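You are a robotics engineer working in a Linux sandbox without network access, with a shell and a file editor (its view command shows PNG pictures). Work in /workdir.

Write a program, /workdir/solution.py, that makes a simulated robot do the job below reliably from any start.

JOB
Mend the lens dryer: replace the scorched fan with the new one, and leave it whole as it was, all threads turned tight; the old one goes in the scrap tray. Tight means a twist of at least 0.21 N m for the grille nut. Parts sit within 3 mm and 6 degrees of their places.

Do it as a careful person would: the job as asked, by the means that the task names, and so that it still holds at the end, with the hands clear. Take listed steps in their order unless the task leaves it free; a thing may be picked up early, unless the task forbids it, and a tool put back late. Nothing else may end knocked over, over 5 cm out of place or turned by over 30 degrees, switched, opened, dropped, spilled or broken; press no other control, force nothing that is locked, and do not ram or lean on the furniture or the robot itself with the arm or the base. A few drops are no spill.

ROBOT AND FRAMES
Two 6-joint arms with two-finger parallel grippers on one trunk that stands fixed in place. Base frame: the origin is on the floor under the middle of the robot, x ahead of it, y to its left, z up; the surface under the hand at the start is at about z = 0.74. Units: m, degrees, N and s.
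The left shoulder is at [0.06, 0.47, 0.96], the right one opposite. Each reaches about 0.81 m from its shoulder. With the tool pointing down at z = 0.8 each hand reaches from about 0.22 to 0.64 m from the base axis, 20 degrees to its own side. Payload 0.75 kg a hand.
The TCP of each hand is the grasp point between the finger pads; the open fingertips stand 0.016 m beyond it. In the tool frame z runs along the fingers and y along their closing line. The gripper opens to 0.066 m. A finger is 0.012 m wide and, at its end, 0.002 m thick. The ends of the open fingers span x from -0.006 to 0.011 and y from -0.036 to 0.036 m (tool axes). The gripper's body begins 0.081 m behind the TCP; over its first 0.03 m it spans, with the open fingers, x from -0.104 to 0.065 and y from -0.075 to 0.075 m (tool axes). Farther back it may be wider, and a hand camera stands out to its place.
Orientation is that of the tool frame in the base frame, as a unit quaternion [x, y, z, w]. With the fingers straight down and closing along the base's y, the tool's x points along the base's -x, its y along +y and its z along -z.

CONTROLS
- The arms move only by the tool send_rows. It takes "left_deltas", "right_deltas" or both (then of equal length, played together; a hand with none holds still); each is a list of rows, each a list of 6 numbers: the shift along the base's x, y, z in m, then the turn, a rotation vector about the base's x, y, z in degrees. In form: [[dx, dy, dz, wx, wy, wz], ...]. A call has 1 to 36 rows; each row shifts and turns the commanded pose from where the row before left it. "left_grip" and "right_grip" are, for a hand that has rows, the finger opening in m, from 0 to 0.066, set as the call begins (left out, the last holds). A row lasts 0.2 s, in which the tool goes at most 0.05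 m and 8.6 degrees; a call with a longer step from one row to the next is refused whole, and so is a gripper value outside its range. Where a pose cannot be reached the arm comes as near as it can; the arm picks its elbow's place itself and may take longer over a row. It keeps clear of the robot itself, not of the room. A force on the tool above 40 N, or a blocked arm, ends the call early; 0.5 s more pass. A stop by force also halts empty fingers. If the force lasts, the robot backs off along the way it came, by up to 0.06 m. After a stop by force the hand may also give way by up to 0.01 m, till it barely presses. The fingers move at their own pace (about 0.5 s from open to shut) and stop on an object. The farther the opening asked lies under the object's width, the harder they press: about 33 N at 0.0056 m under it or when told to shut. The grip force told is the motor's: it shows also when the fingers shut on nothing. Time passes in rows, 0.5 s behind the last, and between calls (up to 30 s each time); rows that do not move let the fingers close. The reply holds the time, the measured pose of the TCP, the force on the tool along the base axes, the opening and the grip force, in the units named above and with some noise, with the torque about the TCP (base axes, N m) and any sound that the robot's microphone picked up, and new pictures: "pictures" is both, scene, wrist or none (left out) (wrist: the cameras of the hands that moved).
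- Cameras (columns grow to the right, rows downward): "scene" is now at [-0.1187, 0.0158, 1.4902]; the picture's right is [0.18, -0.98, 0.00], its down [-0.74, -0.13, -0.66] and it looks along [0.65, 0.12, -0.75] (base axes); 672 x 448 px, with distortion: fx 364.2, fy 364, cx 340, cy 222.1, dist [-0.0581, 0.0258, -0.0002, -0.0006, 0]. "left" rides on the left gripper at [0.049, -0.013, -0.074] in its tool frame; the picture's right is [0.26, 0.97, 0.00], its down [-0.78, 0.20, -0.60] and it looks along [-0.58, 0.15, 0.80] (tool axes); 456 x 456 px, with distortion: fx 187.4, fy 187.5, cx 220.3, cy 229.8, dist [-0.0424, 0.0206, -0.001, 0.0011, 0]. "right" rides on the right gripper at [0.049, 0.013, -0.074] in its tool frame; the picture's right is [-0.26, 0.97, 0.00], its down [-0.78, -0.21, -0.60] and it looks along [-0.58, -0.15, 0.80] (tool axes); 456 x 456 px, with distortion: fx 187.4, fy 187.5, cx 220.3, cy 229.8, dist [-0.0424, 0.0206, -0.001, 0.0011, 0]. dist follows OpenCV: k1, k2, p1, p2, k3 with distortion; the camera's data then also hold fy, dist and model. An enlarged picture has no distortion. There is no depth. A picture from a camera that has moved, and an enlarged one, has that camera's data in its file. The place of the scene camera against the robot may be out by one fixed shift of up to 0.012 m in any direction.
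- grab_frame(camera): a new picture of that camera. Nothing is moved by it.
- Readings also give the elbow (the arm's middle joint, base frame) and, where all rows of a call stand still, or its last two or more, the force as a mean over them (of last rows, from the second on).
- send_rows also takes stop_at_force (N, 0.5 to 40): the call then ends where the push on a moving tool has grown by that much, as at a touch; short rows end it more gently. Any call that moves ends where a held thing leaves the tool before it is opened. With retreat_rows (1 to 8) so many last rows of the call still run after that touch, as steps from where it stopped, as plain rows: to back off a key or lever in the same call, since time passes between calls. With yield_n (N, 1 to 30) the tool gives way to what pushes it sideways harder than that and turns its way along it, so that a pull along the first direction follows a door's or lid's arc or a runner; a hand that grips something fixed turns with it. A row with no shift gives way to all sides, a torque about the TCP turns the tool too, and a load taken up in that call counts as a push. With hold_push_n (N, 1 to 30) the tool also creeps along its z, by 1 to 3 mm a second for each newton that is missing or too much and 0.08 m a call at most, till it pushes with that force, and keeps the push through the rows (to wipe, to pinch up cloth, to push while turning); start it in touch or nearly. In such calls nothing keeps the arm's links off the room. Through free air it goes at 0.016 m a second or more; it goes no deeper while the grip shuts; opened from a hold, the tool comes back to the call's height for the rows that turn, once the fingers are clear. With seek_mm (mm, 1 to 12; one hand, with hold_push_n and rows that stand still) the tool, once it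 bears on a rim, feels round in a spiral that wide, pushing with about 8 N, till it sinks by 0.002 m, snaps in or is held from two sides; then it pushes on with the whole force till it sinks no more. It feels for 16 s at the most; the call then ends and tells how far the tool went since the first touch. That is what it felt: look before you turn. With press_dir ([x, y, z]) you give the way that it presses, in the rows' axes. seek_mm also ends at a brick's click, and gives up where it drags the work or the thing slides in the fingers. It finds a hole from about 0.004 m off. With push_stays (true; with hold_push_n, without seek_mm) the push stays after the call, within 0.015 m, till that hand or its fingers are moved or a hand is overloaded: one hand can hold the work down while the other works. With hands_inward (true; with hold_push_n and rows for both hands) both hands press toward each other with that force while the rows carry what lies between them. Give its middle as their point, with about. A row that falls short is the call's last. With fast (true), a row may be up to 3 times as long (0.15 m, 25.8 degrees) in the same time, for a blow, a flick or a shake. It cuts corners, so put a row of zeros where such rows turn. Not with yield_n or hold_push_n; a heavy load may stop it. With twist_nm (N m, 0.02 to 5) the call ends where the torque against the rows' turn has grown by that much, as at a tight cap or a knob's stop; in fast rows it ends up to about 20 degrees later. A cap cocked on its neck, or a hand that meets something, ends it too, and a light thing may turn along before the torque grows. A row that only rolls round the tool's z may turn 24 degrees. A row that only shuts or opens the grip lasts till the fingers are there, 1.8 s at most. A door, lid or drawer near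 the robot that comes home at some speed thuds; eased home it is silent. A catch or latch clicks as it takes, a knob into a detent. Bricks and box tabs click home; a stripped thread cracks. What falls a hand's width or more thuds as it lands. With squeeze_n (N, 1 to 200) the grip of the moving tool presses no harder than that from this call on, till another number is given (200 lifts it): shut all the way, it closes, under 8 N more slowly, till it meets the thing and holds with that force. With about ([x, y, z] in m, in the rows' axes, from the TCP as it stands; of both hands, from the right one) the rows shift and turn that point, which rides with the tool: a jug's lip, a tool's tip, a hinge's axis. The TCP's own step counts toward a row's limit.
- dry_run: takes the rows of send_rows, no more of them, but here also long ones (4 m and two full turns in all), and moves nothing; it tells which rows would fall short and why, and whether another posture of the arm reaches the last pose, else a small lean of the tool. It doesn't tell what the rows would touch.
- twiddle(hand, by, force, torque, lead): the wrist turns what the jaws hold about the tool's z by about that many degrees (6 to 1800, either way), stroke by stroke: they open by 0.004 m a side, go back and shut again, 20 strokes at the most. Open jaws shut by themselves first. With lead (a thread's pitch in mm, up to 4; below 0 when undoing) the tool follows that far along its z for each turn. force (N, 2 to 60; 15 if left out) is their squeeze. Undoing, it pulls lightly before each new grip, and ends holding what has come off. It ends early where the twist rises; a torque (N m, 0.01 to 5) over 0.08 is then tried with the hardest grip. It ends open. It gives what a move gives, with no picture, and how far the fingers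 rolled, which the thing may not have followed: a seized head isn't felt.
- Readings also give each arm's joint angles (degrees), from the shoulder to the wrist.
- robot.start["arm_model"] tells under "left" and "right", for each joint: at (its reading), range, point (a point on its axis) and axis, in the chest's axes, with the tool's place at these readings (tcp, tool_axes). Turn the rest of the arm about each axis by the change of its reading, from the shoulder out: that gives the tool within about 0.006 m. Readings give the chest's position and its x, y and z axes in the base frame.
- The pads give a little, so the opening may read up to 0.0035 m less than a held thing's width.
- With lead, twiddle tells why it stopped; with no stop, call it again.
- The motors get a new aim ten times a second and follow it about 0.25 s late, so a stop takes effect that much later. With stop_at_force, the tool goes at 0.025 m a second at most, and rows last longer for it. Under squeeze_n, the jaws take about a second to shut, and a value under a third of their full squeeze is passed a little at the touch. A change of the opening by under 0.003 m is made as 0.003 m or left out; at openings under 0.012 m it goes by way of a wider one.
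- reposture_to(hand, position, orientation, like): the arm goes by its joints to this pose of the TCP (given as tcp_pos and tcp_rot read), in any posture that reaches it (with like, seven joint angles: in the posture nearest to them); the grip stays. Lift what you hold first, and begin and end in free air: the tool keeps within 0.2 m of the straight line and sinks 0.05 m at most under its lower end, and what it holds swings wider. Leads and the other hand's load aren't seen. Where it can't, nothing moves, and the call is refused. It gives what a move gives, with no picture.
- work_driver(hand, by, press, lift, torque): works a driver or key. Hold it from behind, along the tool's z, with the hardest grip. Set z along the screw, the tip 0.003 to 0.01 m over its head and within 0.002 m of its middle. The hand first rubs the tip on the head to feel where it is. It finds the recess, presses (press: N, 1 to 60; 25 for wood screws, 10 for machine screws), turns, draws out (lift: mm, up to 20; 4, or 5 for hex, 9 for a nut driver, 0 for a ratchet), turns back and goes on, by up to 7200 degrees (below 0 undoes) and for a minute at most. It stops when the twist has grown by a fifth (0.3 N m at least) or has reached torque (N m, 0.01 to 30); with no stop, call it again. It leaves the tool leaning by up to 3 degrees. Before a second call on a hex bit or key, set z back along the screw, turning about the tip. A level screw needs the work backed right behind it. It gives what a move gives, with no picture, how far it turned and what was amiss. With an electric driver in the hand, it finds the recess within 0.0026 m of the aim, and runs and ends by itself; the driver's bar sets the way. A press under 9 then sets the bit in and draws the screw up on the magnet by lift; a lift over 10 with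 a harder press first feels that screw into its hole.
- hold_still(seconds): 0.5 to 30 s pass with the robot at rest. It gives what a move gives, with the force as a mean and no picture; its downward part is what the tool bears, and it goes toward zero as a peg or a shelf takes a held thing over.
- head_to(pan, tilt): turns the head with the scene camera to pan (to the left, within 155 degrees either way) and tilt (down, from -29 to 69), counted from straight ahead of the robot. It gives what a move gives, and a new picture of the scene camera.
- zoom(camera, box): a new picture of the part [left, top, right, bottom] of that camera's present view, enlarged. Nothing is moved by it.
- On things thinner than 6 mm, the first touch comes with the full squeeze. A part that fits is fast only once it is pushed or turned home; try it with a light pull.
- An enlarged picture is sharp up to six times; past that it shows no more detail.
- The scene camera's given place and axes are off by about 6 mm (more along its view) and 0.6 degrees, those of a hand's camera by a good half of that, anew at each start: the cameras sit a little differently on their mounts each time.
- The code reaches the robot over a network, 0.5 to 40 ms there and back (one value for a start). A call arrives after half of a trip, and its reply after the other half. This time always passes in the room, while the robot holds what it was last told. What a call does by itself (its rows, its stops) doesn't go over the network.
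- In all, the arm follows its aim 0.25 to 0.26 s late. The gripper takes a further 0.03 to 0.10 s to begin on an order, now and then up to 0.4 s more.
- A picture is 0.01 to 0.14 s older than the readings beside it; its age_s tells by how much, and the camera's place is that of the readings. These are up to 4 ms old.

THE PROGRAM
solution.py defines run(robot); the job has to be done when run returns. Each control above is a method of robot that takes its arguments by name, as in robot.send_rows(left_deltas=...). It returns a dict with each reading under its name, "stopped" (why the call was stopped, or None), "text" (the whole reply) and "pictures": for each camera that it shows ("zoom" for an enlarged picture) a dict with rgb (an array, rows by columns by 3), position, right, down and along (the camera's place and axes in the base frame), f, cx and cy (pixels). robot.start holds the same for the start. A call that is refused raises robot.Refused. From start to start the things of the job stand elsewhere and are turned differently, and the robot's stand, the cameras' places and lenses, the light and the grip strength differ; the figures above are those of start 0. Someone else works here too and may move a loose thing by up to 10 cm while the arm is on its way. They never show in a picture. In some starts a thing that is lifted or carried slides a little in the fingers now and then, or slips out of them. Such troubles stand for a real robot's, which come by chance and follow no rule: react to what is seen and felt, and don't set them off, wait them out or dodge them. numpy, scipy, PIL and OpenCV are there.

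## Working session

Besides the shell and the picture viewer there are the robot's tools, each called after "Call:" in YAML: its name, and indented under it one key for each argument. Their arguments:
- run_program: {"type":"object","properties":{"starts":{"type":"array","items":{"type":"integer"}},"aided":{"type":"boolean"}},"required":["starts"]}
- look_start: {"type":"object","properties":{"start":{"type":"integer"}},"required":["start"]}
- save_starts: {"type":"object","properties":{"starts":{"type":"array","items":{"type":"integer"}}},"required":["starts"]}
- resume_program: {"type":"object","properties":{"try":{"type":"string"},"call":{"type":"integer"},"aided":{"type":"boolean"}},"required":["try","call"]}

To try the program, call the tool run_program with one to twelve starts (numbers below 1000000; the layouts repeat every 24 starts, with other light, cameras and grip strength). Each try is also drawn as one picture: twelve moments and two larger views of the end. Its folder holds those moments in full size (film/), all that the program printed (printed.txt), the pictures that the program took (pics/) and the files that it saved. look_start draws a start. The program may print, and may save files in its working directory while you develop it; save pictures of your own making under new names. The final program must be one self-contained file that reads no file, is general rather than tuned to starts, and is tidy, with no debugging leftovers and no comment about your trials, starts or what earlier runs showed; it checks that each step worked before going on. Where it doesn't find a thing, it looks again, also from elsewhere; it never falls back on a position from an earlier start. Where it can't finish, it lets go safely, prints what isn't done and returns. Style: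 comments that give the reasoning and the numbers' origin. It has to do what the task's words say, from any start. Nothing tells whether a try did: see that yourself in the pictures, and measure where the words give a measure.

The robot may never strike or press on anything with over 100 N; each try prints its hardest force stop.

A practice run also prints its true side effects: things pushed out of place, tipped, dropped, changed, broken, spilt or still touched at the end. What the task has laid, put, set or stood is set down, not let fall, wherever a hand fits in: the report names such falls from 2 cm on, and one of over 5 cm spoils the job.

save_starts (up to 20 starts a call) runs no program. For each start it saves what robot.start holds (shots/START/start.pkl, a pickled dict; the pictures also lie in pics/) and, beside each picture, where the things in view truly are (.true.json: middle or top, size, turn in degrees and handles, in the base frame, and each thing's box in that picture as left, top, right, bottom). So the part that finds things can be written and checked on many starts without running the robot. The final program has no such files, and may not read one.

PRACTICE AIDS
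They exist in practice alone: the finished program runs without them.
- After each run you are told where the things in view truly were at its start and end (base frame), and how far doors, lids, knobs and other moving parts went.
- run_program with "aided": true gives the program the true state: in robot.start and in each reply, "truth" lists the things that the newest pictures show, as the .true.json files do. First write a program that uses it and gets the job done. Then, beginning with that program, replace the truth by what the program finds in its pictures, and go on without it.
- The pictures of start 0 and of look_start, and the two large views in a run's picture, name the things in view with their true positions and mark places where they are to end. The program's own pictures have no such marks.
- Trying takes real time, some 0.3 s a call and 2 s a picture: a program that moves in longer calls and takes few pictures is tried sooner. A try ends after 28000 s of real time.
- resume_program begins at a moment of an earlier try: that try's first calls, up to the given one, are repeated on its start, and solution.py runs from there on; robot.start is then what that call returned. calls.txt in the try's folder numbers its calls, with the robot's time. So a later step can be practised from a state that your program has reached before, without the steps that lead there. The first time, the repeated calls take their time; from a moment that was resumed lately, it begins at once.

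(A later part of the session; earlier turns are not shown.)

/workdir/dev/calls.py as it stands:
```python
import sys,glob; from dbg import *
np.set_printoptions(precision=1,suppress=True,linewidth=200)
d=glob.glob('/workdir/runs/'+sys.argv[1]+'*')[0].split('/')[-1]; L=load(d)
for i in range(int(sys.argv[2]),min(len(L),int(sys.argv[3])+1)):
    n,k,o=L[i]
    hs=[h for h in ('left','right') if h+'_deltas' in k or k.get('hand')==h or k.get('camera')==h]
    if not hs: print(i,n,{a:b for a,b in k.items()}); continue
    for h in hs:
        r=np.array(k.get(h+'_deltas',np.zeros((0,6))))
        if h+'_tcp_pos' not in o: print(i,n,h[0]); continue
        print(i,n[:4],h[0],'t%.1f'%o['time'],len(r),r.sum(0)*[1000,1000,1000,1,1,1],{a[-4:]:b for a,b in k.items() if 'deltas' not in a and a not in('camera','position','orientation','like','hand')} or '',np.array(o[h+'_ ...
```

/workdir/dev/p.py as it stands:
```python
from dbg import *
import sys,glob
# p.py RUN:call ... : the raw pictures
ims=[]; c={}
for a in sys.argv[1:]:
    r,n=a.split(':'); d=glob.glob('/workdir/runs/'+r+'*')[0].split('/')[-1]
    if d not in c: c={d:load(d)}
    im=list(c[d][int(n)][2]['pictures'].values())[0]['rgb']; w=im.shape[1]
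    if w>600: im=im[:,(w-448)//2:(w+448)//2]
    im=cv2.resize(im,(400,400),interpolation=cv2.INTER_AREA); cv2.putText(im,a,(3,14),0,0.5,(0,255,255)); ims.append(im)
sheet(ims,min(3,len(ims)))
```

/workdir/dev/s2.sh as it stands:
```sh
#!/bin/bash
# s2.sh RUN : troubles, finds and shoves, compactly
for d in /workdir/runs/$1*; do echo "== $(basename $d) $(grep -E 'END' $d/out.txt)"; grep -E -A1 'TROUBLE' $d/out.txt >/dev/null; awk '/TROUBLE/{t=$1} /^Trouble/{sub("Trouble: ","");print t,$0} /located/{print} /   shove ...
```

Call:
run_program:
  starts: [172,173,174,175,176,177,181,182,183,186,187,188]

```text
start 172: the program ran to its end; ended at 1036 s after 667 calls; force stops 0; side effects: none; picture: runs/049_start172/film.png
truly, at the start (base frame, m): dryer base middle [0.365, 0.044, 0.795], turned -126.0 degrees; new fan middle [0.283, -0.293, 0.752], turned -113.0 degrees; fan shroud middle [0.365, 0.044, 0.794], turned -126.0 degrees; heater plate middle [0.365, 0.044, 0.815], turned -126.0 degrees; top grille middle [0.365, 0.044, 0.83], turned -126.0 degrees; grille nut middle [0.4, 0.092, 0.845], turned -126.0 degrees; grille nut middle [0.329, -0.005, 0.845], turned -126.0 degrees; scrap top [0.447, 0.34, 0.744], turned -90.0 degrees; scrap tray middle [0.447, 0.34, 0.752], turned -90.0 degrees; leaflet middle [0.634, -0.148, 0.873], turned -105.0 degrees
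truly, at the end (base frame, m): dryer base middle [0.355, 0.051, 0.795], turned -127.0 degrees; fan shroud middle [0.354, 0.052, 0.794], turned -127.0 degrees; heater plate middle [0.355, 0.051, 0.815], turned -127.0 degrees; top grille middle [0.354, 0.051, 0.83], turned -127.0 degrees; grille nut middle [0.39, 0.099, 0.845], turned 1.0 degrees; grille nut middle [0.319, 0.003, 0.845], turned 44.0 degrees; scorched fan middle [0.445, 0.341, 0.756], turned -38.0 degrees; scrap top [0.447, 0.34, 0.744], turned -90.0 degrees; yellow show sunglasses left temple middle [0.32, -0.671, 0.767], turned to -0.0 degrees (shut 88.0, open 0.0); scrap tray middle [0.447, 0.34, 0.752], turned -90.0 degrees; show sunglasses middle [0.247, -0.74, 0.762], turned -90.0 degrees; season sign middle [0.442, -0.74, 0.767], turned -90.0 degrees; sign holder middle [0.467, -0.74, 0.749], turned -90.0 degrees; yellow show sunglasses right temple middle [0.323, -0.809, 0.767], turned to 0.0 degrees (shut 88.0, open 0.0); teal show sunglasses left temple middle [0.27, -0.846, 0.766], turned to -0.0 degrees (shut 88.0, open 0.0)
truly, parts that move: yellow show sunglasses left temple turns from 88 (shut) to 0 (open) degrees: -0 at the start, -0 to -0 on the way, -0 at the end; yellow show sunglasses right temple turns from 88 (shut) to 0 (open) degrees: 0 at the start, 0 to 0 on the way, 0 at the end; teal show sunglasses left temple turns from 88 (shut) to 0 (open) degrees: -0 at the start, -0 to -0 on the way, -0 at the end

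start 173: the program ran to its end; ended at 1090 s after 736 calls; force stops 0; side effects: none; picture: runs/049_start173/film.png
truly, at the start (base frame, m): dryer base middle [0.34, 0.012, 0.795], turned -79.0 degrees; new fan middle [0.401, -0.159, 0.752], turned 111.0 degrees; fan shroud middle [0.34, 0.012, 0.794], turned -79.0 degrees; heater plate middle [0.34, 0.012, 0.815], turned -79.0 degrees; top grille middle [0.34, 0.012, 0.83], turned -79.0 degrees; grille nut middle [0.328, 0.071, 0.845], turned -79.0 degrees; grille nut middle [0.352, -0.047, 0.845], turned -79.0 degrees; scrap top [0.497, 0.39, 0.744], turned -90.0 degrees; leaflet middle [0.65, 0.039, 0.873], turned -99.0 degrees; scrap tray middle [0.497, 0.39, 0.752], turned -90.0 degrees
truly, at the end (base frame, m): dryer base middle [0.34, 0.009, 0.795], turned -79.0 degrees; fan shroud middle [0.34, 0.009, 0.794], turned -79.0 degrees; heater plate middle [0.34, 0.009, 0.815], turned -79.0 degrees; top grille middle [0.34, 0.009, 0.83], turned -79.0 degrees; grille nut middle [0.328, 0.068, 0.845], turned 81.0 degrees; grille nut middle [0.351, -0.05, 0.845], turned 126.0 degrees; scorched fan middle [0.494, 0.393, 0.756], turned -31.0 degrees; scrap top [0.497, 0.39, 0.744], turned -90.0 degrees; yellow show sunglasses left temple middle [0.37, -0.621, 0.767], turned to -0.0 degrees (shut 88.0, open 0.0); show sunglasses middle [0.297, -0.69, 0.762], turned -90.0 degrees; scrap tray middle [0.497, 0.39, 0.752], turned -90.0 degrees; yellow show sunglasses right temple middle [0.373, -0.759, 0.767], turned to 0.0 degrees (shut 88.0, open 0.0); small mirror middle [0.542, -0.69, 0.784], turned -90.0 degrees; sign holder middle [0.517, -0.69, 0.749], turned -90.0 degrees;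 teal show sunglasses left temple middle [0.32, -0.796, 0.766], turned to -0.0 degrees (shut 88.0, open 0.0); pink show sunglasses left temple middle [0.496, -0.796, 0.768], turned to -0.0 degrees (shut 88.0, open 0.0)
truly, parts that move: yellow show sunglasses left temple turns from 88 (shut) to 0 (open) degrees: -0 at the start, -0 to -0 on the way, -0 at the end; yellow show sunglasses right temple turns from 88 (shut) to 0 (open) degrees: 0 at the start, 0 to 0 on the way, 0 at the end; teal show sunglasses left temple turns from 88 (shut) to 0 (open) degrees: -0 at the start, -0 to -0 on the way, -0 at the end; pink show sunglasses left temple turns from 88 (shut) to 0 (open) degrees: -0 at the start, -0 to -0 on the way, -0 at the end

start 174: the program ran to its end; ended at 957 s after 655 calls; force stops 0; side effects: none; picture: runs/049_start174/film.png
truly, at the start (base frame, m): dryer base middle [0.39, -0.041, 0.795], turned -67.0 degrees; new fan middle [0.555, -0.311, 0.752], turned 147.0 degrees; fan shroud middle [0.39, -0.041, 0.794], turned -67.0 degrees; heater plate middle [0.39, -0.041, 0.815], turned -67.0 degrees; top grille middle [0.39, -0.041, 0.83], turned -67.0 degrees; grille nut middle [0.367, 0.014, 0.845], turned -67.0 degrees; grille nut middle [0.413, -0.096, 0.845], turned -67.0 degrees; scrap top [0.547, 0.34, 0.744], turned -90.0 degrees; leaflet middle [0.663, -0.02, 0.873], turned -82.0 degrees; scrap tray middle [0.547, 0.34, 0.752], turned -90.0 degrees
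truly, at the end (base frame, m): dryer base middle [0.381, -0.049, 0.795], turned -76.0 degrees; fan shroud middle [0.381, -0.05, 0.794], turned -76.0 degrees; heater plate middle [0.381, -0.05, 0.815], turned -76.0 degrees; top grille middle [0.38, -0.049, 0.83], turned -76.0 degrees; grille nut middle [0.367, 0.009, 0.845], turned 141.0 degrees; grille nut middle [0.396, -0.107, 0.845], turned -153.0 degrees; scorched fan middle [0.544, 0.341, 0.756], turned -33.0 degrees; scrap top [0.547, 0.34, 0.744], turned -90.0 degrees; yellow show sunglasses left temple middle [0.42, -0.671, 0.767], turned to -0.0 degrees (shut 88.0, open 0.0); show sunglasses middle [0.347, -0.74, 0.762], turned -90.0 degrees; scrap tray middle [0.547, 0.34, 0.752], turned -90.0 degrees; yellow show sunglasses right temple middle [0.423, -0.809, 0.767], turned to 0.0 degrees (shut 88.0, open 0.0); season sign middle [0.542, -0.74, 0.767], turned -90.0 degrees; teal show sunglasses left temple middle [0.37, -0.846, 0.766], turned to -0.0 degrees (shut 88.0, open 0.0)
truly, parts that move: yellow show sunglasses left temple turns from 88 (shut) to 0 (open) degrees: -0 at the start, -0 to -0 on the way, -0 at the end; yellow show sunglasses right temple turns from 88 (shut) to 0 (open) degrees: 0 at the start, 0 to 0 on the way, 0 at the end; teal show sunglasses left temple turns from 88 (shut) to 0 (open) degrees: -0 at the start, -0 to -0 on the way, -0 at the end

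start 175: the program ran to its end; ended at 1212 s after 746 calls; force stops 0; side effects: none; picture: runs/049_start175/film.png
truly, at the start (base frame, m): dryer base middle [0.423, 0.019, 0.795], turned -139.0 degrees; new fan middle [0.287, -0.202, 0.752], turned 55.0 degrees; fan shroud middle [0.423, 0.019, 0.794], turned -139.0 degrees; heater plate middle [0.423, 0.019, 0.815], turned -139.0 degrees; top grille middle [0.423, 0.019, 0.83], turned -139.0 degrees; grille nut middle [0.469, 0.058, 0.845], turned -139.0 degrees; grille nut middle [0.378, -0.02, 0.845], turned -139.0 degrees; scrap top [0.497, 0.34, 0.744], turned -90.0 degrees; scrap tray middle [0.497, 0.34, 0.752], turned -90.0 degrees; leaflet middle [0.684, -0.035, 0.873], turned -81.0 degrees
truly, at the end (base frame, m): dryer base middle [0.411, 0.021, 0.795], turned -131.0 degrees; fan shroud middle [0.411, 0.022, 0.794], turned -131.0 degrees; heater plate middle [0.411, 0.022, 0.815], turned -131.0 degrees; top grille middle [0.411, 0.022, 0.83], turned -131.0 degrees; grille nut middle [0.451, 0.067, 0.845], turned 24.0 degrees; grille nut middle [0.372, -0.024, 0.845], turned 43.0 degrees; scorched fan middle [0.496, 0.339, 0.756], turned -38.0 degrees; scrap top [0.497, 0.34, 0.744], turned -90.0 degrees; yellow show sunglasses left temple middle [0.37, -0.671, 0.767], turned to -0.0 degrees (shut 88.0, open 0.0); scrap tray middle [0.497, 0.34, 0.752], turned -90.0 degrees; show sunglasses middle [0.297, -0.74, 0.762], turned -90.0 degrees; small mirror middle [0.542, -0.74, 0.784], turned -90.0 degrees; yellow show sunglasses right temple middle [0.373, -0.809, 0.767], turned to 0.0 degrees (shut 88.0, open 0.0); sign holder middle [0.517, -0.74, 0.749], turned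 -90.0 degrees; teal show sunglasses left temple middle [0.32, -0.846, 0.766], turned to -0.0 degrees (shut 88.0, open 0.0)
truly, parts that move: yellow show sunglasses left temple turns from 88 (shut) to 0 (open) degrees: -0 at the start, -0 to -0 on the way, -0 at the end; yellow show sunglasses right temple turns from 88 (shut) to 0 (open) degrees: 0 at the start, 0 to 0 on the way, 0 at the end; teal show sunglasses left temple turns from 88 (shut) to 0 (open) degrees: -0 at the start, -0 to -0 on the way, -0 at the end

start 176: the program ran to its end; ended at 972 s after 672 calls; force stops 0; side effects: none; picture: runs/049_start176/film.png
truly, at the start (base frame, m): dryer base middle [0.377, 0.014, 0.795], turned -157.0 degrees; new fan middle [0.358, -0.192, 0.752], turned -127.0 degrees; fan shroud middle [0.377, 0.014, 0.794], turned -157.0 degrees; heater plate middle [0.377, 0.014, 0.815], turned -157.0 degrees; top grille middle [0.377, 0.014, 0.83], turned -157.0 degrees; grille nut middle [0.432, 0.038, 0.845], turned -157.0 degrees; grille nut middle [0.322, -0.01, 0.845], turned -157.0 degrees; scrap top [0.447, 0.34, 0.744], turned -90.0 degrees; leaflet middle [0.665, -0.035, 0.873], turned -86.0 degrees; scrap tray middle [0.447, 0.34, 0.752], turned -90.0 degrees
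truly, at the end (base frame, m): dryer base middle [0.367, 0.013, 0.795], turned -141.0 degrees; fan shroud middle [0.366, 0.013, 0.794], turned -141.0 degrees; heater plate middle [0.366, 0.013, 0.815], turned -141.0 degrees; top grille middle [0.367, 0.013, 0.83], turned -141.0 degrees; grille nut middle [0.413, 0.05, 0.845], turned 171.0 degrees; grille nut middle [0.32, -0.025, 0.845], turned 29.0 degrees; scorched fan middle [0.445, 0.342, 0.756], turned -169.0 degrees; scrap top [0.447, 0.34, 0.744], turned -90.0 degrees; yellow show sunglasses left temple middle [0.32, -0.671, 0.767], turned to -0.0 degrees (shut 88.0, open 0.0); scrap tray middle [0.447, 0.34, 0.752], turned -90.0 degrees; show sunglasses middle [0.247, -0.74, 0.762], turned -90.0 degrees; season sign middle [0.442, -0.74, 0.767], turned -90.0 degrees; sign holder middle [0.467, -0.74, 0.749], turned -90.0 degrees; yellow show sunglasses right temple middle [0.323, -0.809, 0.767], turned to 0.0 degrees (shut 88.0, open 0.0)
truly, parts that move: yellow show sunglasses left temple turns from 88 (shut) to 0 (open) degrees: -0 at the start, -0 to -0 on the way, -0 at the end; yellow show sunglasses right temple turns from 88 (shut) to 0 (open) degrees: 0 at the start, 0 to 0 on the way, 0 at the end

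start 177: the program ran to its end; ended at 1258 s after 744 calls; force stops 0; side effects: none; picture: runs/049_start177/film.png
truly, at the start (base frame, m): dryer base middle [0.347, 0.027, 0.795], turned -64.0 degrees; new fan middle [0.399, -0.129, 0.752], turned 159.0 degrees; fan shroud middle [0.347, 0.027, 0.794], turned -64.0 degrees; heater plate middle [0.347, 0.027, 0.815], turned -64.0 degrees; top grille middle [0.347, 0.027, 0.83], turned -64.0 degrees; grille nut middle [0.321, 0.081, 0.845], turned -64.0 degrees; grille nut middle [0.374, -0.026, 0.845], turned -64.0 degrees; scrap top [0.447, 0.34, 0.744], turned -90.0 degrees; leaflet middle [0.638, -0.095, 0.873], turned -76.0 degrees; scrap tray middle [0.447, 0.34, 0.752], turned -90.0 degrees
truly, at the end (base frame, m): dryer base middle [0.345, 0.027, 0.795], turned -66.0 degrees; fan shroud middle [0.345, 0.026, 0.794], turned -66.0 degrees; heater plate middle [0.345, 0.026, 0.815], turned -66.0 degrees; top grille middle [0.345, 0.027, 0.83], turned -66.0 degrees; grille nut middle [0.32, 0.081, 0.845], turned -163.0 degrees; grille nut middle [0.37, -0.028, 0.845], turned -163.0 degrees; scorched fan middle [0.447, 0.34, 0.756], turned -30.0 degrees; scrap top [0.447, 0.34, 0.744], turned -90.0 degrees; yellow show sunglasses left temple middle [0.32, -0.671, 0.767], turned to -0.0 degrees (shut 88.0, open 0.0); scrap tray middle [0.447, 0.34, 0.752], turned -90.0 degrees; show sunglasses middle [0.247, -0.74, 0.762], turned -90.0 degrees; small mirror middle [0.492, -0.74, 0.784], turned -90.0 degrees; sign holder middle [0.467, -0.74, 0.749], turned -90.0 degrees; yellow show sunglasses right temple middle [0.323, -0.809, 0.767], turned to 0.0 degrees (shut 88.0,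 open 0.0); teal show sunglasses left temple middle [0.27, -0.846, 0.766], turned to -0.0 degrees (shut 88.0, open 0.0)
truly, parts that move: yellow show sunglasses left temple turns from 88 (shut) to 0 (open) degrees: -0 at the start, -0 to -0 on the way, -0 at the end; yellow show sunglasses right temple turns from 88 (shut) to 0 (open) degrees: 0 at the start, 0 to 0 on the way, 0 at the end; teal show sunglasses left temple turns from 88 (shut) to 0 (open) degrees: -0 at the start, -0 to -0 on the way, -0 at the end

start 181: the program ran to its end; ended at 2865 s after 728 calls; force stops 0; side effects: ld nut0 is still touched; picture: runs/049_start181/film.png
truly, at the start (base frame, m): dryer base middle [0.336, 0.055, 0.795], turned -79.0 degrees; new fan middle [0.274, -0.283, 0.752], turned -73.0 degrees; fan shroud middle [0.335, 0.055, 0.794], turned -79.0 degrees; heater plate middle [0.335, 0.055, 0.815], turned -79.0 degrees; top grille middle [0.335, 0.055, 0.83], turned -79.0 degrees; grille nut middle [0.324, 0.114, 0.845], turned -79.0 degrees; grille nut middle [0.347, -0.004, 0.845], turned -79.0 degrees; scrap top [0.447, 0.34, 0.744], turned -90.0 degrees; leaflet middle [0.573, -0.042, 0.873], turned -98.0 degrees; scrap tray middle [0.447, 0.34, 0.752], turned -90.0 degrees
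truly, at the end (base frame, m): dryer base middle [0.334, 0.05, 0.795], turned -79.0 degrees; new fan middle [0.274, -0.283, 0.752], turned -73.0 degrees; fan shroud middle [0.334, 0.05, 0.794], turned -79.0 degrees; heater plate middle [0.334, 0.05, 0.815], turned -79.0 degrees; top grille middle [0.334, 0.05, 0.83], turned -79.0 degrees; grille nut middle [0.305, -0.105, 0.747], turned 133.0 degrees; scrap top [0.447, 0.34, 0.744], turned -90.0 degrees; yellow show sunglasses left temple middle [0.32, -0.671, 0.767], turned to -0.0 degrees (shut 88.0, open 0.0); scrap tray middle [0.447, 0.34, 0.752], turned -90.0 degrees; show sunglasses middle [0.247, -0.74, 0.762], turned -90.0 degrees; small mirror middle [0.492, -0.74, 0.784], turned -90.0 degrees; yellow show sunglasses right temple middle [0.323, -0.809, 0.767], turned to 0.0 degrees (shut 88.0, open 0.0); teal show sunglasses left temple middle [0.27, -0.846, 0.766], turned to -0.0 degrees (shut 88.0, open 0.0)
truly, parts that move: yellow show sunglasses left temple turns from 88 (shut) to 0 (open) degrees: -0 at the start, -0 to -0 on the way, -0 at the end; yellow show sunglasses right temple turns from 88 (shut) to 0 (open) degrees: 0 at the start, 0 to 0 on the way, 0 at the end; teal show sunglasses left temple turns from 88 (shut) to 0 (open) degrees: -0 at the start, -0 to -0 on the way, -0 at the end; pink show sunglasses left temple turns from 88 (shut) to 0 (open) degrees: -0 at the start, -0 to -0 on the way, -0 at the end

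start 182: the program ran to its end; ended at 1018 s after 665 calls; force stops 0; side effects: none; picture: runs/049_start182/film.png
truly, at the start (base frame, m): dryer base middle [0.322, 0.099, 0.795], turned -96.0 degrees; new fan middle [0.33, -0.154, 0.752], turned 177.0 degrees; fan shroud middle [0.321, 0.099, 0.794], turned -96.0 degrees; heater plate middle [0.321, 0.099, 0.815], turned -96.0 degrees; top grille middle [0.321, 0.099, 0.83], turned -96.0 degrees; grille nut middle [0.328, 0.159, 0.845], turned -96.0 degrees; grille nut middle [0.315, 0.039, 0.845], turned -96.0 degrees; scrap top [0.447, 0.34, 0.744], turned -90.0 degrees; scrap tray middle [0.447, 0.34, 0.752], turned -90.0 degrees; leaflet middle [0.621, -0.152, 0.873], turned -81.0 degrees
truly, at the end (base frame, m): dryer base middle [0.312, 0.106, 0.795], turned -98.0 degrees; fan shroud middle [0.312, 0.105, 0.794], turned -98.0 degrees; heater plate middle [0.312, 0.105, 0.815], turned -98.0 degrees; top grille middle [0.312, 0.105, 0.83], turned -98.0 degrees; grille nut middle [0.32, 0.165, 0.845], turned 23.0 degrees; grille nut middle [0.303, 0.046, 0.845], turned -28.0 degrees; scorched fan middle [0.445, 0.34, 0.756], turned -44.0 degrees; scrap top [0.447, 0.34, 0.744], turned -90.0 degrees; yellow show sunglasses left temple middle [0.32, -0.671, 0.767], turned to -0.0 degrees (shut 88.0, open 0.0); scrap tray middle [0.447, 0.34, 0.752], turned -90.0 degrees; show sunglasses middle [0.247, -0.74, 0.762], turned -90.0 degrees; small mirror middle [0.492, -0.74, 0.784], turned -90.0 degrees; sign holder middle [0.467, -0.74, 0.749], turned -90.0 degrees; yellow show sunglasses right temple middle [0.323, -0.809, 0.767], turned to 0.0 degrees (shut 88.0, open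 0.0); teal show sunglasses left temple middle [0.27, -0.846, 0.766], turned to -0.0 degrees (shut 88.0, open 0.0)
truly, parts that move: yellow show sunglasses left temple turns from 88 (shut) to 0 (open) degrees: -0 at the start, -0 to -0 on the way, -0 at the end; yellow show sunglasses right temple turns from 88 (shut) to 0 (open) degrees: 0 at the start, 0 to 0 on the way, 0 at the end; teal show sunglasses left temple turns from 88 (shut) to 0 (open) degrees: -0 at the start, -0 to -0 on the way, -0 at the end

start 183: the program ran to its end; ended at 991 s after 667 calls; force stops 0; side effects: none; picture: runs/049_start183/film.png
truly, at the start (base frame, m): dryer base middle [0.37, 0.061, 0.795], turned -84.0 degrees; new fan middle [0.337, -0.239, 0.752], turned 49.0 degrees; fan shroud middle [0.37, 0.061, 0.794], turned -84.0 degrees; heater plate middle [0.37, 0.061, 0.815], turned -84.0 degrees; top grille middle [0.37, 0.061, 0.83], turned -84.0 degrees; grille nut middle [0.364, 0.121, 0.845], turned -84.0 degrees; grille nut middle [0.376, 0.002, 0.845], turned -84.0 degrees; scrap top [0.447, 0.34, 0.744], turned -90.0 degrees; leaflet middle [0.632, -0.167, 0.873], turned -84.0 degrees; scrap tray middle [0.447, 0.34, 0.752], turned -90.0 degrees
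truly, at the end (base frame, m): dryer base middle [0.358, 0.068, 0.795], turned -83.0 degrees; fan shroud middle [0.359, 0.069, 0.794], turned -82.0 degrees; heater plate middle [0.359, 0.068, 0.815], turned -83.0 degrees; top grille middle [0.359, 0.068, 0.83], turned -83.0 degrees; grille nut middle [0.351, 0.128, 0.845], turned -117.0 degrees; grille nut middle [0.366, 0.009, 0.845], turned 98.0 degrees; scorched fan middle [0.444, 0.34, 0.756], turned -40.0 degrees; scrap top [0.447, 0.34, 0.744], turned -90.0 degrees; yellow show sunglasses left temple middle [0.32, -0.671, 0.767], turned to -0.0 degrees (shut 88.0, open 0.0); scrap tray middle [0.447, 0.34, 0.752], turned -90.0 degrees; show sunglasses middle [0.247, -0.74, 0.762], turned -90.0 degrees; small mirror middle [0.492, -0.74, 0.784], turned -90.0 degrees; sign holder middle [0.467, -0.74, 0.749], turned -90.0 degrees; yellow show sunglasses right temple middle [0.323, -0.809, 0.767], turned to 0.0 degrees (shut 88.0, open 0.0); teal show sunglasses left temple middle [0.27, -0.846, 0.766], turned to -0.0 degrees (shut 88.0, open 0.0)
truly, parts that move: yellow show sunglasses left temple turns from 88 (shut) to 0 (open) degrees: -0 at the start, -0 to -0 on the way, -0 at the end; yellow show sunglasses right temple turns from 88 (shut) to 0 (open) degrees: 0 at the start, 0 to 0 on the way, 0 at the end; teal show sunglasses left temple turns from 88 (shut) to 0 (open) degrees: -0 at the start, -0 to -0 on the way, -0 at the end

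start 186: the program ran to its end; ended at 1088 s after 716 calls; force stops 0; side effects: none; picture: runs/049_start186/film.png
truly, at the start (base frame, m): dryer base middle [0.397, 0.038, 0.795], turned -80.0 degrees; new fan middle [0.495, -0.118, 0.752], turned -167.0 degrees; fan shroud middle [0.397, 0.038, 0.794], turned -80.0 degrees; heater plate middle [0.397, 0.038, 0.815], turned -80.0 degrees; top grille middle [0.397, 0.038, 0.83], turned -80.0 degrees; grille nut middle [0.386, 0.097, 0.845], turned -80.0 degrees; grille nut middle [0.407, -0.021, 0.845], turned -80.0 degrees; scrap top [0.547, 0.34, 0.744], turned -90.0 degrees; scrap tray middle [0.547, 0.34, 0.752], turned -90.0 degrees
truly, at the end (base frame, m): dryer base middle [0.39, 0.036, 0.795], turned -82.0 degrees; fan shroud middle [0.391, 0.035, 0.794], turned -82.0 degrees; heater plate middle [0.391, 0.035, 0.815], turned -82.0 degrees; top grille middle [0.391, 0.036, 0.83], turned -82.0 degrees; grille nut middle [0.382, 0.095, 0.845], turned -176.0 degrees; grille nut middle [0.399, -0.024, 0.845], turned 148.0 degrees; scorched fan middle [0.546, 0.342, 0.756], turned -44.0 degrees; scrap top [0.547, 0.34, 0.744], turned -90.0 degrees; yellow show sunglasses left temple middle [0.42, -0.671, 0.767], turned to -0.0 degrees (shut 88.0, open 0.0); show sunglasses middle [0.347, -0.74, 0.762], turned -90.0 degrees; scrap tray middle [0.547, 0.34, 0.752], turned -90.0 degrees; season sign middle [0.542, -0.74, 0.767], turned -90.0 degrees; yellow show sunglasses right temple middle [0.423, -0.809, 0.767], turned to 0.0 degrees (shut 88.0, open 0.0)
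truly, parts that move: yellow show sunglasses left temple turns from 88 (shut) to 0 (open) degrees: -0 at the start, -0 to -0 on the way, -0 at the end; yellow show sunglasses right temple turns from 88 (shut) to 0 (open) degrees: 0 at the start, 0 to 0 on the way, 0 at the end; teal show sunglasses left temple turns from 88 (shut) to 0 (open) degrees: -0 at the start, -0 to -0 on the way, -0 at the end

start 187: the program ran to its end; ended at 946 s after 663 calls; force stops 0; side effects: none; picture: runs/049_start187/film.png
truly, at the start (base frame, m): dryer base middle [0.363, 0.058, 0.795], turned -71.0 degrees; new fan middle [0.433, -0.128, 0.752], turned 128.0 degrees; fan shroud middle [0.362, 0.058, 0.794], turned -71.0 degrees; heater plate middle [0.362, 0.058, 0.815], turned -71.0 degrees; top grille middle [0.362, 0.058, 0.83], turned -71.0 degrees; grille nut middle [0.343, 0.115, 0.845], turned -71.0 degrees; grille nut middle [0.382, 0.001, 0.845], turned -71.0 degrees; scrap top [0.497, 0.34, 0.744], turned -90.0 degrees; leaflet middle [0.664, 0.021, 0.873], turned -107.0 degrees; scrap tray middle [0.497, 0.34, 0.752], turned -90.0 degrees
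truly, at the end (base frame, m): dryer base middle [0.367, 0.049, 0.795], turned -70.0 degrees; fan shroud middle [0.366, 0.048, 0.794], turned -70.0 degrees; heater plate middle [0.366, 0.049, 0.815], turned -70.0 degrees; top grille middle [0.367, 0.049, 0.83], turned -70.0 degrees; grille nut middle [0.346, 0.105, 0.845], turned 44.0 degrees; grille nut middle [0.388, -0.007, 0.845], turned 173.0 degrees; scorched fan middle [0.497, 0.336, 0.756], turned -31.0 degrees; scrap top [0.497, 0.34, 0.744], turned -90.0 degrees; yellow show sunglasses left temple middle [0.37, -0.671, 0.767], turned to -0.0 degrees (shut 88.0, open 0.0); scrap tray middle [0.497, 0.34, 0.752], turned -90.0 degrees; show sunglasses middle [0.297, -0.74, 0.762], turned -90.0 degrees; season sign middle [0.492, -0.74, 0.767], turned -90.0 degrees; yellow show sunglasses right temple middle [0.373, -0.809, 0.767], turned to 0.0 degrees (shut 88.0, open 0.0); small mirror middle [0.542, -0.74, 0.784], turned -90.0 degrees; sign holder middle [0.517, -0.74, 0.749], turned -90.0 degrees; teal show sunglasses left temple middle [0.32, -0.846, 0.766], turned to -0.0 degrees (shut 88.0, open 0.0)
truly, parts that move: yellow show sunglasses left temple turns from 88 (shut) to 0 (open) degrees: -0 at the start, -0 to -0 on the way, -0 at the end; yellow show sunglasses right temple turns from 88 (shut) to 0 (open) degrees: 0 at the start, 0 to 0 on the way, 0 at the end; teal show sunglasses left temple turns from 88 (shut) to 0 (open) degrees: -0 at the start, -0 to -0 on the way, -0 at the end

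start 188: the program ran to its end; ended at 1795 s after 485 calls; force stops 0; side effects: ld nut1 on the floor; ld scrap was pushed out of place; picture: runs/049_start188/film.png
truly, at the start (base frame, m): dryer base middle [0.385, 0.099, 0.795], turned -91.0 degrees; new fan middle [0.379, -0.097, 0.752], turned 154.0 degrees; fan shroud middle [0.385, 0.099, 0.794], turned -91.0 degrees; heater plate middle [0.385, 0.099, 0.815], turned -91.0 degrees; top grille middle [0.385, 0.099, 0.83], turned -91.0 degrees; grille nut middle [0.386, 0.159, 0.845], turned -91.0 degrees; grille nut middle [0.384, 0.039, 0.845], turned -91.0 degrees; scrap top [0.447, 0.34, 0.744], turned -90.0 degrees; scrap tray middle [0.447, 0.34, 0.752], turned -90.0 degrees; leaflet middle [0.633, 0.023, 0.873], turned -80.0 degrees
truly, at the end (base frame, m): dryer base middle [0.382, 0.1, 0.795], turned -94.0 degrees; new fan middle [0.379, -0.097, 0.752], turned 154.0 degrees; fan shroud middle [0.382, 0.1, 0.794], turned -94.0 degrees; heater plate middle [0.382, 0.1, 0.815], turned -94.0 degrees; top grille middle [0.382, 0.1, 0.83], turned -94.0 degrees; grille nut middle [0.386, 0.16, 0.845], turned -94.0 degrees; scrap top [0.265, 0.259, 0.744], turned 3.0 degrees; yellow show sunglasses left temple middle [0.32, -0.671, 0.767], turned to -0.0 degrees (shut 88.0, open 0.0); scrap tray middle [0.265, 0.259, 0.752], turned 3.0 degrees; show sunglasses middle [0.247, -0.74, 0.762], turned -90.0 degrees; sign holder middle [0.467, -0.74, 0.749], turned -90.0 degrees; yellow show sunglasses right temple middle [0.323, -0.809, 0.767], turned to 0.0 degrees (shut 88.0, open 0.0); teal show sunglasses left temple middle [0.27, -0.846, 0.766], turned to -0.0 degrees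 (shut 88.0, open 0.0)
truly, parts that move: yellow show sunglasses left temple turns from 88 (shut) to 0 (open) degrees: -0 at the start, -0 to -0 on the way, -0 at the end; yellow show sunglasses right temple turns from 88 (shut) to 0 (open) degrees: 0 at the start, 0 to 0 on the way, 0 at the end; teal show sunglasses left temple turns from 88 (shut) to 0 (open) degrees: -0 at the start, -0 to -0 on the way, -0 at the end
```

```bash
cd /workdir/dev; ./s2.sh 049 | uniq -f1 -c | cut -c1-130; for s in 181 188; do echo ==== $s; n=$(grep -n TROUBLE /workdir/runs/049_start$s/out.txt | head -1 | cut -d: -f1); sed -n "$((n-8)),$((n+14))p" /workdir/runs/049_start$s/out.txt | cut -c1-170; done
```

```text
      1 == 049_start172 #666 END t1034 True
      1 #426 left  row 6 (left hand): held thing left tool; 
      1  #436 located second grille nut [266 108 749] axis [ -1 -0 100] False
      1 == 049_start173 #735 END t1087 True
      1 #561 second grille nut is not where it was.
      1  #571 located second grille nut [213 -85 745] axis [ 3 -18 98] False
      1 #601 right  row 5 (right hand): held thing left tool; 
      1  #611 located second grille nut [ 289 -138 748] axis [ 0 -1 100] False
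      1 == 049_start174 #654 END t954 True
      1 == 049_start175 #745 END t1210 True
      1 #83 left  row 6 (left hand): held thing left tool; 
      1  #93 located second grille nut [431 92 787] axis [ -5 -1 -99] True
      1  #122 located second grille nut [345 133 749] axis [-10 -15 -98] True
      1  #143 located second grille nut [375 156 756] axis [-76 -64 0] True
      1  #164 located second grille nut [366 145 751] axis [ -1 -0 100] False
      1 == 049_start176 #671 END t969 True
      1 == 049_start177 #743 END t1255 True
      1 #167 left  row 10 (left hand): held thing left tool; 
      1  #188 located first grille nut [560 289 747] axis [ -6 -3 -99] True
      1 #201 left  row 7 (left hand): held thing left tool; 
      1  #211 located first grille nut [385 219 748] axis [ -6 -1 -99] True
      1  #235 located first grille nut [393 197 754] axis [-80 -59 0] True
      1  #259 located first grille nut [404 205 749] axis [ -1 -1 100] False
      1 == 049_start181 #727 END t2863 False
      1 #171 left  row 5 (left hand): held thing left tool; 
      9 #228 first grille nut is nowhere to be seen.
      1 == 049_start182 #664 END t1016 True
      1 #366 heater plate is not where it was.
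      1  #376 located heater plate [309 455 745] axis [ -1 -1 100] False
      1 == 049_start183 #666 END t988 True
      1 == 049_start186 #715 END t1086 True
      1 #295 new fan is not where it was.
      1  #305 located new fan [533 -76 753] axis [ -0 2 100] False
      1 #438 left  row 5 (left hand): held thing left tool; 
      1  #448 located top grille [559 129 748] axis [ 0 -0 100] False
      1 == 049_start187 #662 END t944 True
      1 == 049_start188 #484 END t1792 False
      1 #80 left  row 9 (left hand): held thing left tool; 
      1  #104 located first grille nut [372 358 746] axis [ -6 1 -99] True
      1 #116 left hand has lost its hold.
      8 #159 first grille nut is nowhere to be seen.
==== 181
   #169 see dryer 0.89/230 [352.8  44.1  -0.2] y-77.8 tilt [-0.2  0.3] 
   #169 drawn [-1.7 -0.6 20.1] tilt [ 0.4 -0.9] F [ 1.2 -1.0 -4.4] w27.8
#169 STEP put_down first grille nut t0
find scrap tray (179, 0.93, array([0.1, 0.1]))
find new fan (132, 1.0, array([ 0.2, -0.1]))
find second grille nut (143, 0.86, array([-0.6,  1.2]))
      spot yaw 0 cost 4.5 [350.0 212.5]
  #171 !! send_rows: heard: thud, thud | stopped in row 5 (left hand): the held thing left the tool; the commanded pose is now the measured one
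#171 TROUBLE
Trouble: the left arm was stopped: stopped in row 5 (left hand): the held thing left the tool; the commanded pose is now the measured one.
find dryer (400, 0.92, array([-3.6,  0.7]))
find scrap tray (177, 0.92, array([-0.1, -0.1]))
find new fan (130, 0.98, array([-0.2,  0.2]))
find second grille nut (143, 0.86, array([ 0.0, -0.2]))
#177 STEP locate first grille nut t298
   confirm 38 0.78/80 0.02/3
   confirm 34 0.97/137 0.00/0
   confirm 36 0.70/106 0.41/58
   confirm 27 0.89/63 0.07/7
   confirm 22 0.65/72 0.00/0
   confirm 7 0.69/100 0.08/12
   confirm 40 0.64/97 0.45/66
#228 TROUBLE
==== 188
   #78 held first grille nut 0.96/105 pad at [ 0.2  0.1 -0.9] [ 0.3 -0.5  0.0] org [-1.9  0.1 23.2] ax [ 1.2 -0.0]
   #78 see dryer 0.86/198 [378.8 104.1   0.8] y86.6 tilt [-0.2 -0.2] 
   #78 drawn [-1.9 -1.6 17.6] tilt [0.6 0.2] F [ 0.4  0.4 -4.8] w27.9
#78 STEP put_down first grille nut t0
find scrap tray (181, 0.94, array([0.3, 0.2]))
find new fan (130, 0.98, array([-0.4,  0.1]))
      spot yaw 0 cost 4.4 [312.5 250.0]
  #80 !! send_rows: stopped in row 9 (left hand): the held thing left the tool; the commanded pose is now the measured one
#80 TROUBLE
Trouble: the left arm was stopped: stopped in row 9 (left hand): the held thing left the tool; the commanded pose is now the measured one.
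find dryer (561, 0.93, array([-1.8,  0.1]))
find scrap tray (175, 0.91, array([-1.2, -0.5]))
find new fan (131, 0.99, array([-0.3,  0.1]))
#86 STEP locate first grille nut t166
   confirm 7 0.57/83 1.00/10
   confirm 20 0.80/100 0.03/5
   confirm 23 0.68/95 0.26/40
   confirm 88 0.78/119 0.84/130
   facing 0.97 step [11.6 15.6 29.1]
   #104 located first grille nut [372.8 358.1 746.6] axis [ -6.0   1.0 -99.8] True
#104 STEP pick_up first grille nut t0
   #107 see first grille nut 0.77/123 [371.7 354.1  15.1] y173.8 tilt [-0.2  0.3] 
   #111 gripped l [373.4 361.7 758.8] tilt [ -3.7 -34.2] az 83.3 F [ 0.0 -0.1 -0.8] Tz 0.00 w 28.7
```

View /workdir/runs/049_start181/film.png

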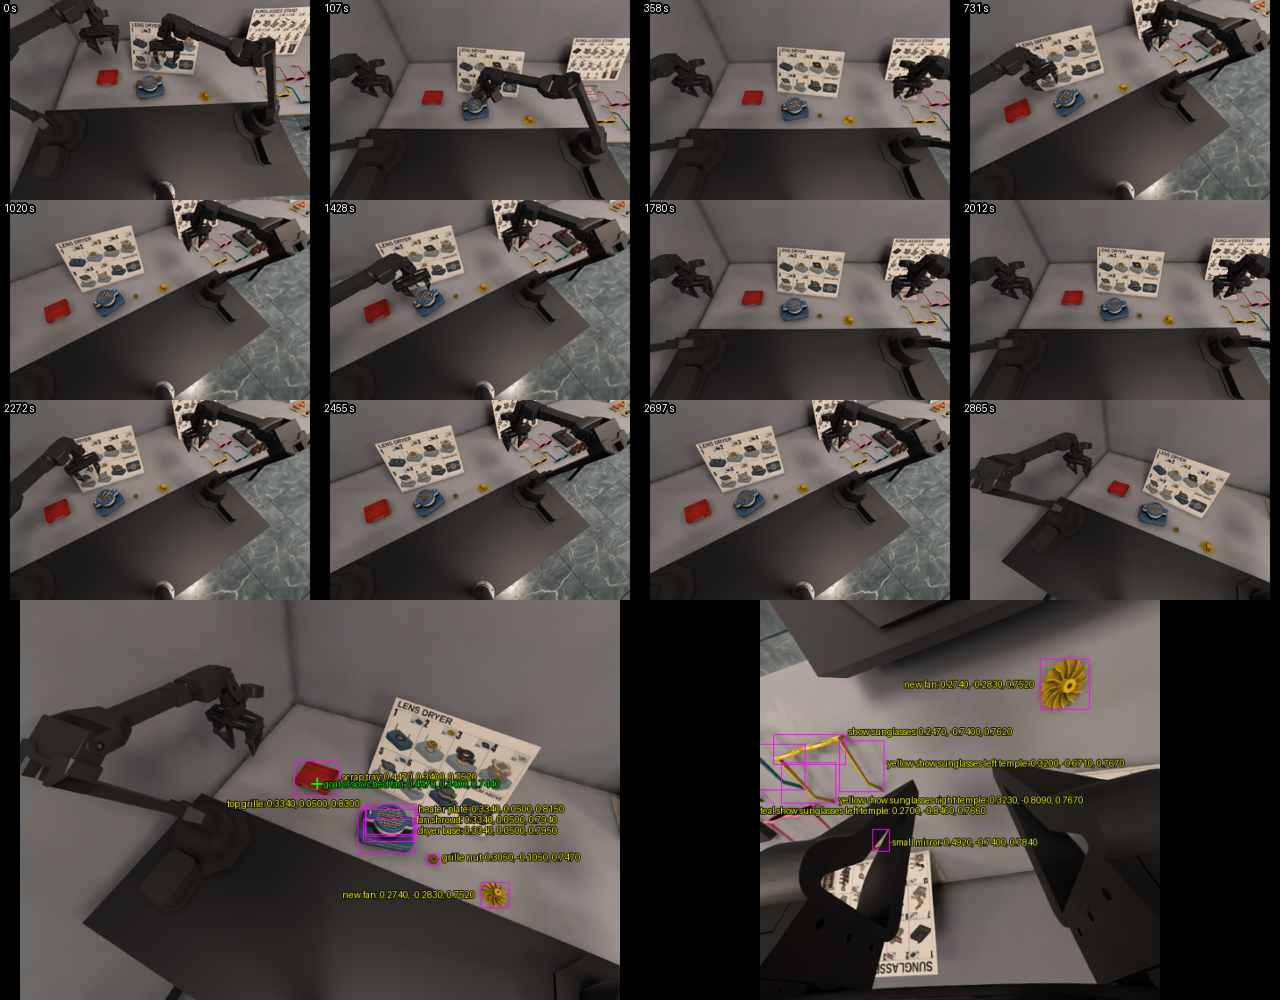

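View /workdir/runs/049_start188/film.png

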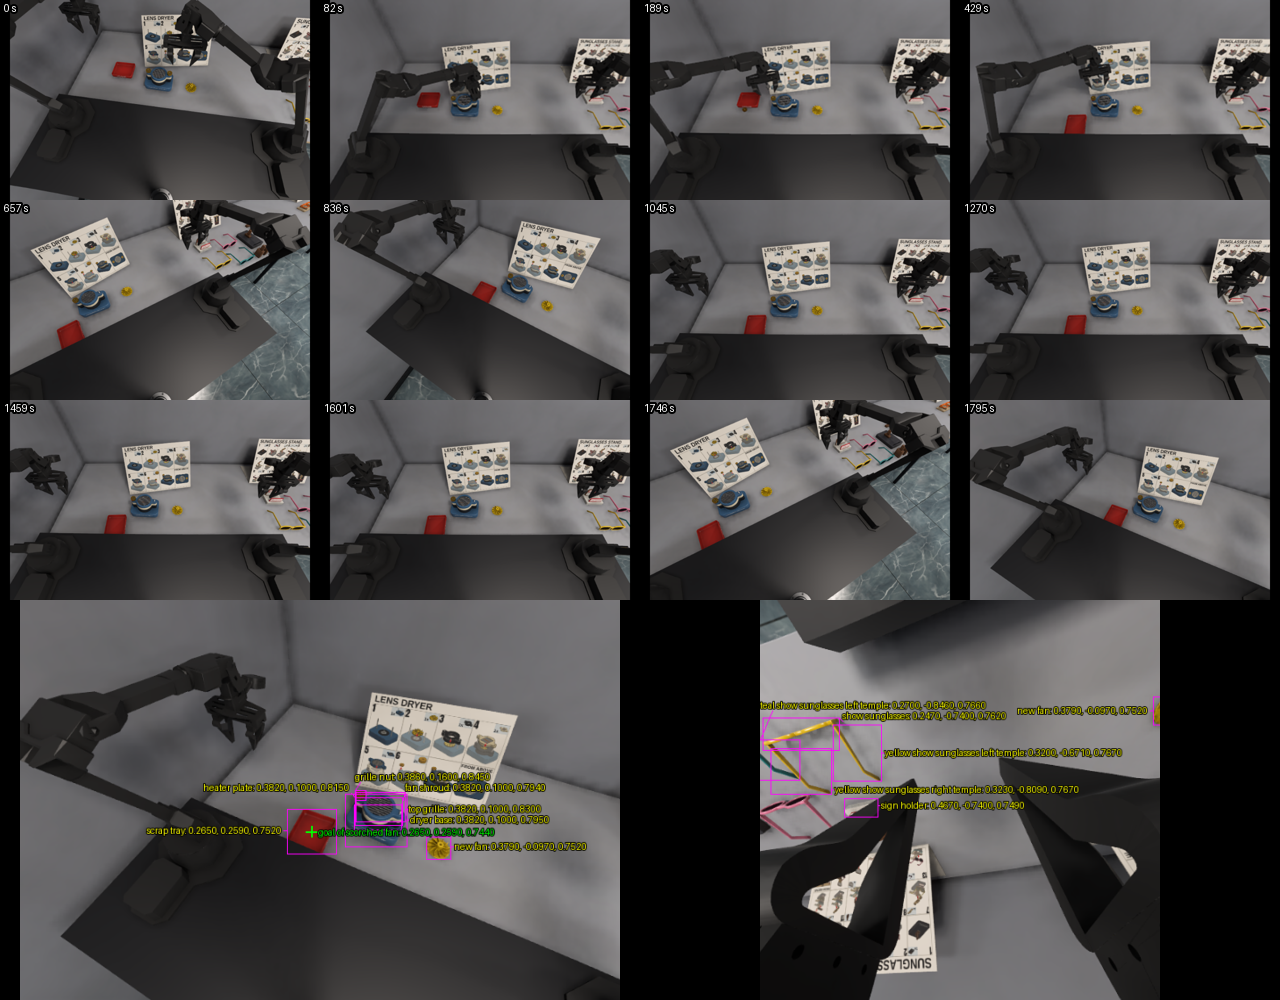

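```bash
cd /workdir/dev; n=$(grep -n "#104 STEP" /workdir/runs/049_start188/out.txt | cut -d: -f1); sed -n "$n,$((n+22))p" /workdir/runs/049_start188/out.txt | cut -c1-170; python3 calls.py 049_start188 104 118 | cut -c1-200; python3 p.py 049_start188:104 049_start188:107 049_start188:112 049_start188:114 049_start181:177 049_start181:180
```

```text
#104 STEP pick_up first grille nut t0
   #107 see first grille nut 0.77/123 [371.7 354.1  15.1] y173.8 tilt [-0.2  0.3] 
   #111 gripped l [373.4 361.7 758.8] tilt [ -3.7 -34.2] az 83.3 F [ 0.0 -0.1 -0.8] Tz 0.00 w 28.7
#111 STEP put_down first grille nut t313
find scrap tray (169, 0.89, array([-5.2, -5.6]))
find new fan (130, 0.98, array([-0.2, -0.0]))
      spot yaw 0 cost 8.3 [268.0 217.3]
   #115 held first grille nut 0.68/88 pad at [-0.6  0.6 -0.8] [-0.1  0.2 -0.0] org [3.3 1.4 6.8] ax [-34.4   0.6]
#116 TROUBLE
Trouble: the left hand has lost its hold.
  #117 !! send_rows: heard: thud, thud
find dryer (559, 0.93, array([-1.0,  1.0]))
find scrap tray (126, 0.66, array([-181.3,  -76.5]))
find new fan (129, 0.98, array([-0.5,  0.0]))
#122 STEP locate first grille nut t342
   confirm 12 0.54/82 0.10/14
   confirm 18 0.70/113 0.03/4
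   confirm 15 0.65/82 0.00/0
   confirm 23 0.62/82 0.45/60
   confirm 38 0.66/95 0.52/89
#159 TROUBLE
Trouble: the first grille nut is nowhere to be seen.
find dryer (549, 0.93, array([-1.2,  0.9]))
104 zoom l
105 send l t302.3 11 [  7.7  23.7 -52.4 -35.   19.   41. ] {'grip': 0.05} [375.4 363.3 893.1] F [0.7, 0.3, 2.2] T [0.05, 0.03, -0.04] w50.0 q6 60.1 
106 send l t304.2 7 [   2.7    0.2 -113.7    0.    -0.3   -0. ]  [373.9 363.6 779.8] F [-2.6, 0.3, 2.4] T [-0.07, 0.08, -0.06] w50.0 q6 42.0 
107 grab_frame l
108 send l t306.0 5 [ -0.1  -7.  -21.7   0.2  -0.1  -0.7]  [373.7 359.2 757.7] F [-3.4, 1.0, 2.8] T [-0.02, 0.1, -0.03] w50.0 q6 38.0 
109 send l t306.7 1 [ 1.8  0.1 -0.2  0.1 -0.6  0. ]  [375.2 358.8 757.2] F [-4.2, 1.3, 5.2] T [-0.05, 0.1, 0.0] w50.0 q6 37.5 
110 send l t307.4 1 [-0.6  1.5  2.   0.  -0.1  0.3]  [375.6 358.8 757.2] F [-1.6, -1.3, -1.2] T [0.02, -0.08, 0.05] w50.0 q6 37.5 
111 send l t313.0 1 [0. 0. 0. 0. 0. 0.] {'grip': 0.0} [376.1 359.3 757.5] F [0.0, -0.1, -0.8] T [-0.07, 0.05, -0.03] w28.7 q6 37.5 
112 head_to {'pan': 0, 'tilt': 52}
113 send l t326.1 36 [-111.6 -143.1  138.4  -41.2 -115.1 -190.1]  [268.6 219.5 897.9] F [0.5, 0.5, 1.2] T [0.07, 0.02, -0.04] w28.7 q6 -143.9 
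114 send l t326.9 1 [ 0.  0. -5.  0.  0. -0.]  [268.6 219.2 892.8] F [1.0, -0.7, 1.8] T [0.03, 0.01, -0.03] w28.7 q6 -144.7 
115 grab_frame l
116 send l t329.2 7 [   5.4   -0.4 -109.5   -0.3   -0.3    0.2]  [268.2 218.4 783. ] F [-3.0, 0.8, 2.9] T [0.03, 0.08, -0.02] w0.0 q6 -164.0 
117 send l t329.9 1 [0. 0. 0. 0. 0. 0.]  [268.5 218.4 782.6] F [-2.5, 0.9, 2.3] T [0.0, 0.09, -0.03] w0.0 q6 -164.1 
118 send l t331.3 1 [0. 0. 0. 0. 0. 0.] {'grip': 0.036000000000000004} [269.  218.2 782.4] F [0.8, 0.3, 0.6] T [0.01, 0.01, 0.01] w36.0 q6 -164.1 Traceback (most recent call last):
  File "/workdir/dev/p.py", line 8, in <module>
    im=list(c[d][int(n)][2]['pictures'].values())[0]['rgb']; w=im.shape[1]
       ~~~~~~~~~~~~~~~~~~~~~~~~~~~~~~~~~~~~~~~~~~^^^
IndexError: list index out of range
```

```bash
cd /workdir/dev && python3 calls.py 049_start181 170 184 | cut -c1-170; python3 p.py 049_start188:104 049_start188:107 049_start188:115 049_start181:170 049_start181:177
```

```text
170 head_to {'pan': 0, 'tilt': 52}
171 send l t291.1 6 [  7.7 115.7   1.9   1.4   2.1  -0.7]  [333.5 175.7 891.8] F [0.9, -1.5, 0.3] T [0.04, 0.12, -0.01] w0.0 q6 -7.2 stopped in row 5 (left hand): the hel
172 send l t291.8 1 [0. 0. 0. 0. 0. 0.]  [333.5 175.7 891.8] F [1.4, -1.1, 0.5] T [0.02, 0.09, 0.04] w0.0 q6 -7.2 
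173 send l t292.8 1 [0. 0. 0. 0. 0. 0.] {'grip': 0.036000000000000004} [333.  176.2 892. ] F [0.7, -0.6, 0.6] T [0.03, 0.11, 0.04] w35.9 q6 -7.2 
174 send l t294.1 4 [ 3.2 -2.5 61.7 -1.3 -1.5  0.5]  [335.9 174.8 944.7] F [1.2, -0.3, -4.4] T [-0.07, -0.03, 0.03] w35.9 q6 -7.1 
175 repo l t294.8 0 [0. 0. 0. 0. 0. 0.]  [336.8 173.9 946.6] F [3.7, -4.7, 0.6] T [0.08, 0.08, 0.01] w35.9 q6 -7.1 
176 send l t297.2 9 [-61.  306.5  46.8   0.2  -0.1  54.4]  [ 277.8  478.6 1000.4] F [5.2, 0.0, 0.2] T [0.01, -0.08, -0.01] w35.9 q6 -0.7 
177 head_to {'pan': 0, 'tilt': 52}
178 send l t303.3 18 [  63.3 -294.1  -55.9    1.8    2.  -107.2] {'grip': 0.066} [336.7 188.8 940.4] F [-5.7, 4.9, -2.1] T [-0.08, -0.03, 0.09] w65.9 q6 -60.4 
179 grab_frame l
180 send l t328.9 19 [  55.8 -106.3    2.4   -6.5   -2.2  119.9] {'grip': 0.066} [395.1  83.5 939.7] F [-6.9, 8.3, -2.1] T [-0.05, -0.11, -0.09] w65.9 q6 61.4 
181 zoom l
182 send l t337.7 21 [ -53.2  -17.4    7.4    7.3    0.4 -129. ] {'grip': 0.066} [344.   63.6 938.7] F [5.5, -6.5, -1.2] T [-0.08, -0.07, 0.05] w65.9 q6 -60.3 
183 grab_frame l
184 send l t357.5 22 [-65.9 417.   45.9  -2.   -0.9 116.3]  [276.8 477.9 998.6] F [4.7, -1.0, 1.3] T [0.0, -0.09, -0.1] w65.9 q6 -0.9 
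```

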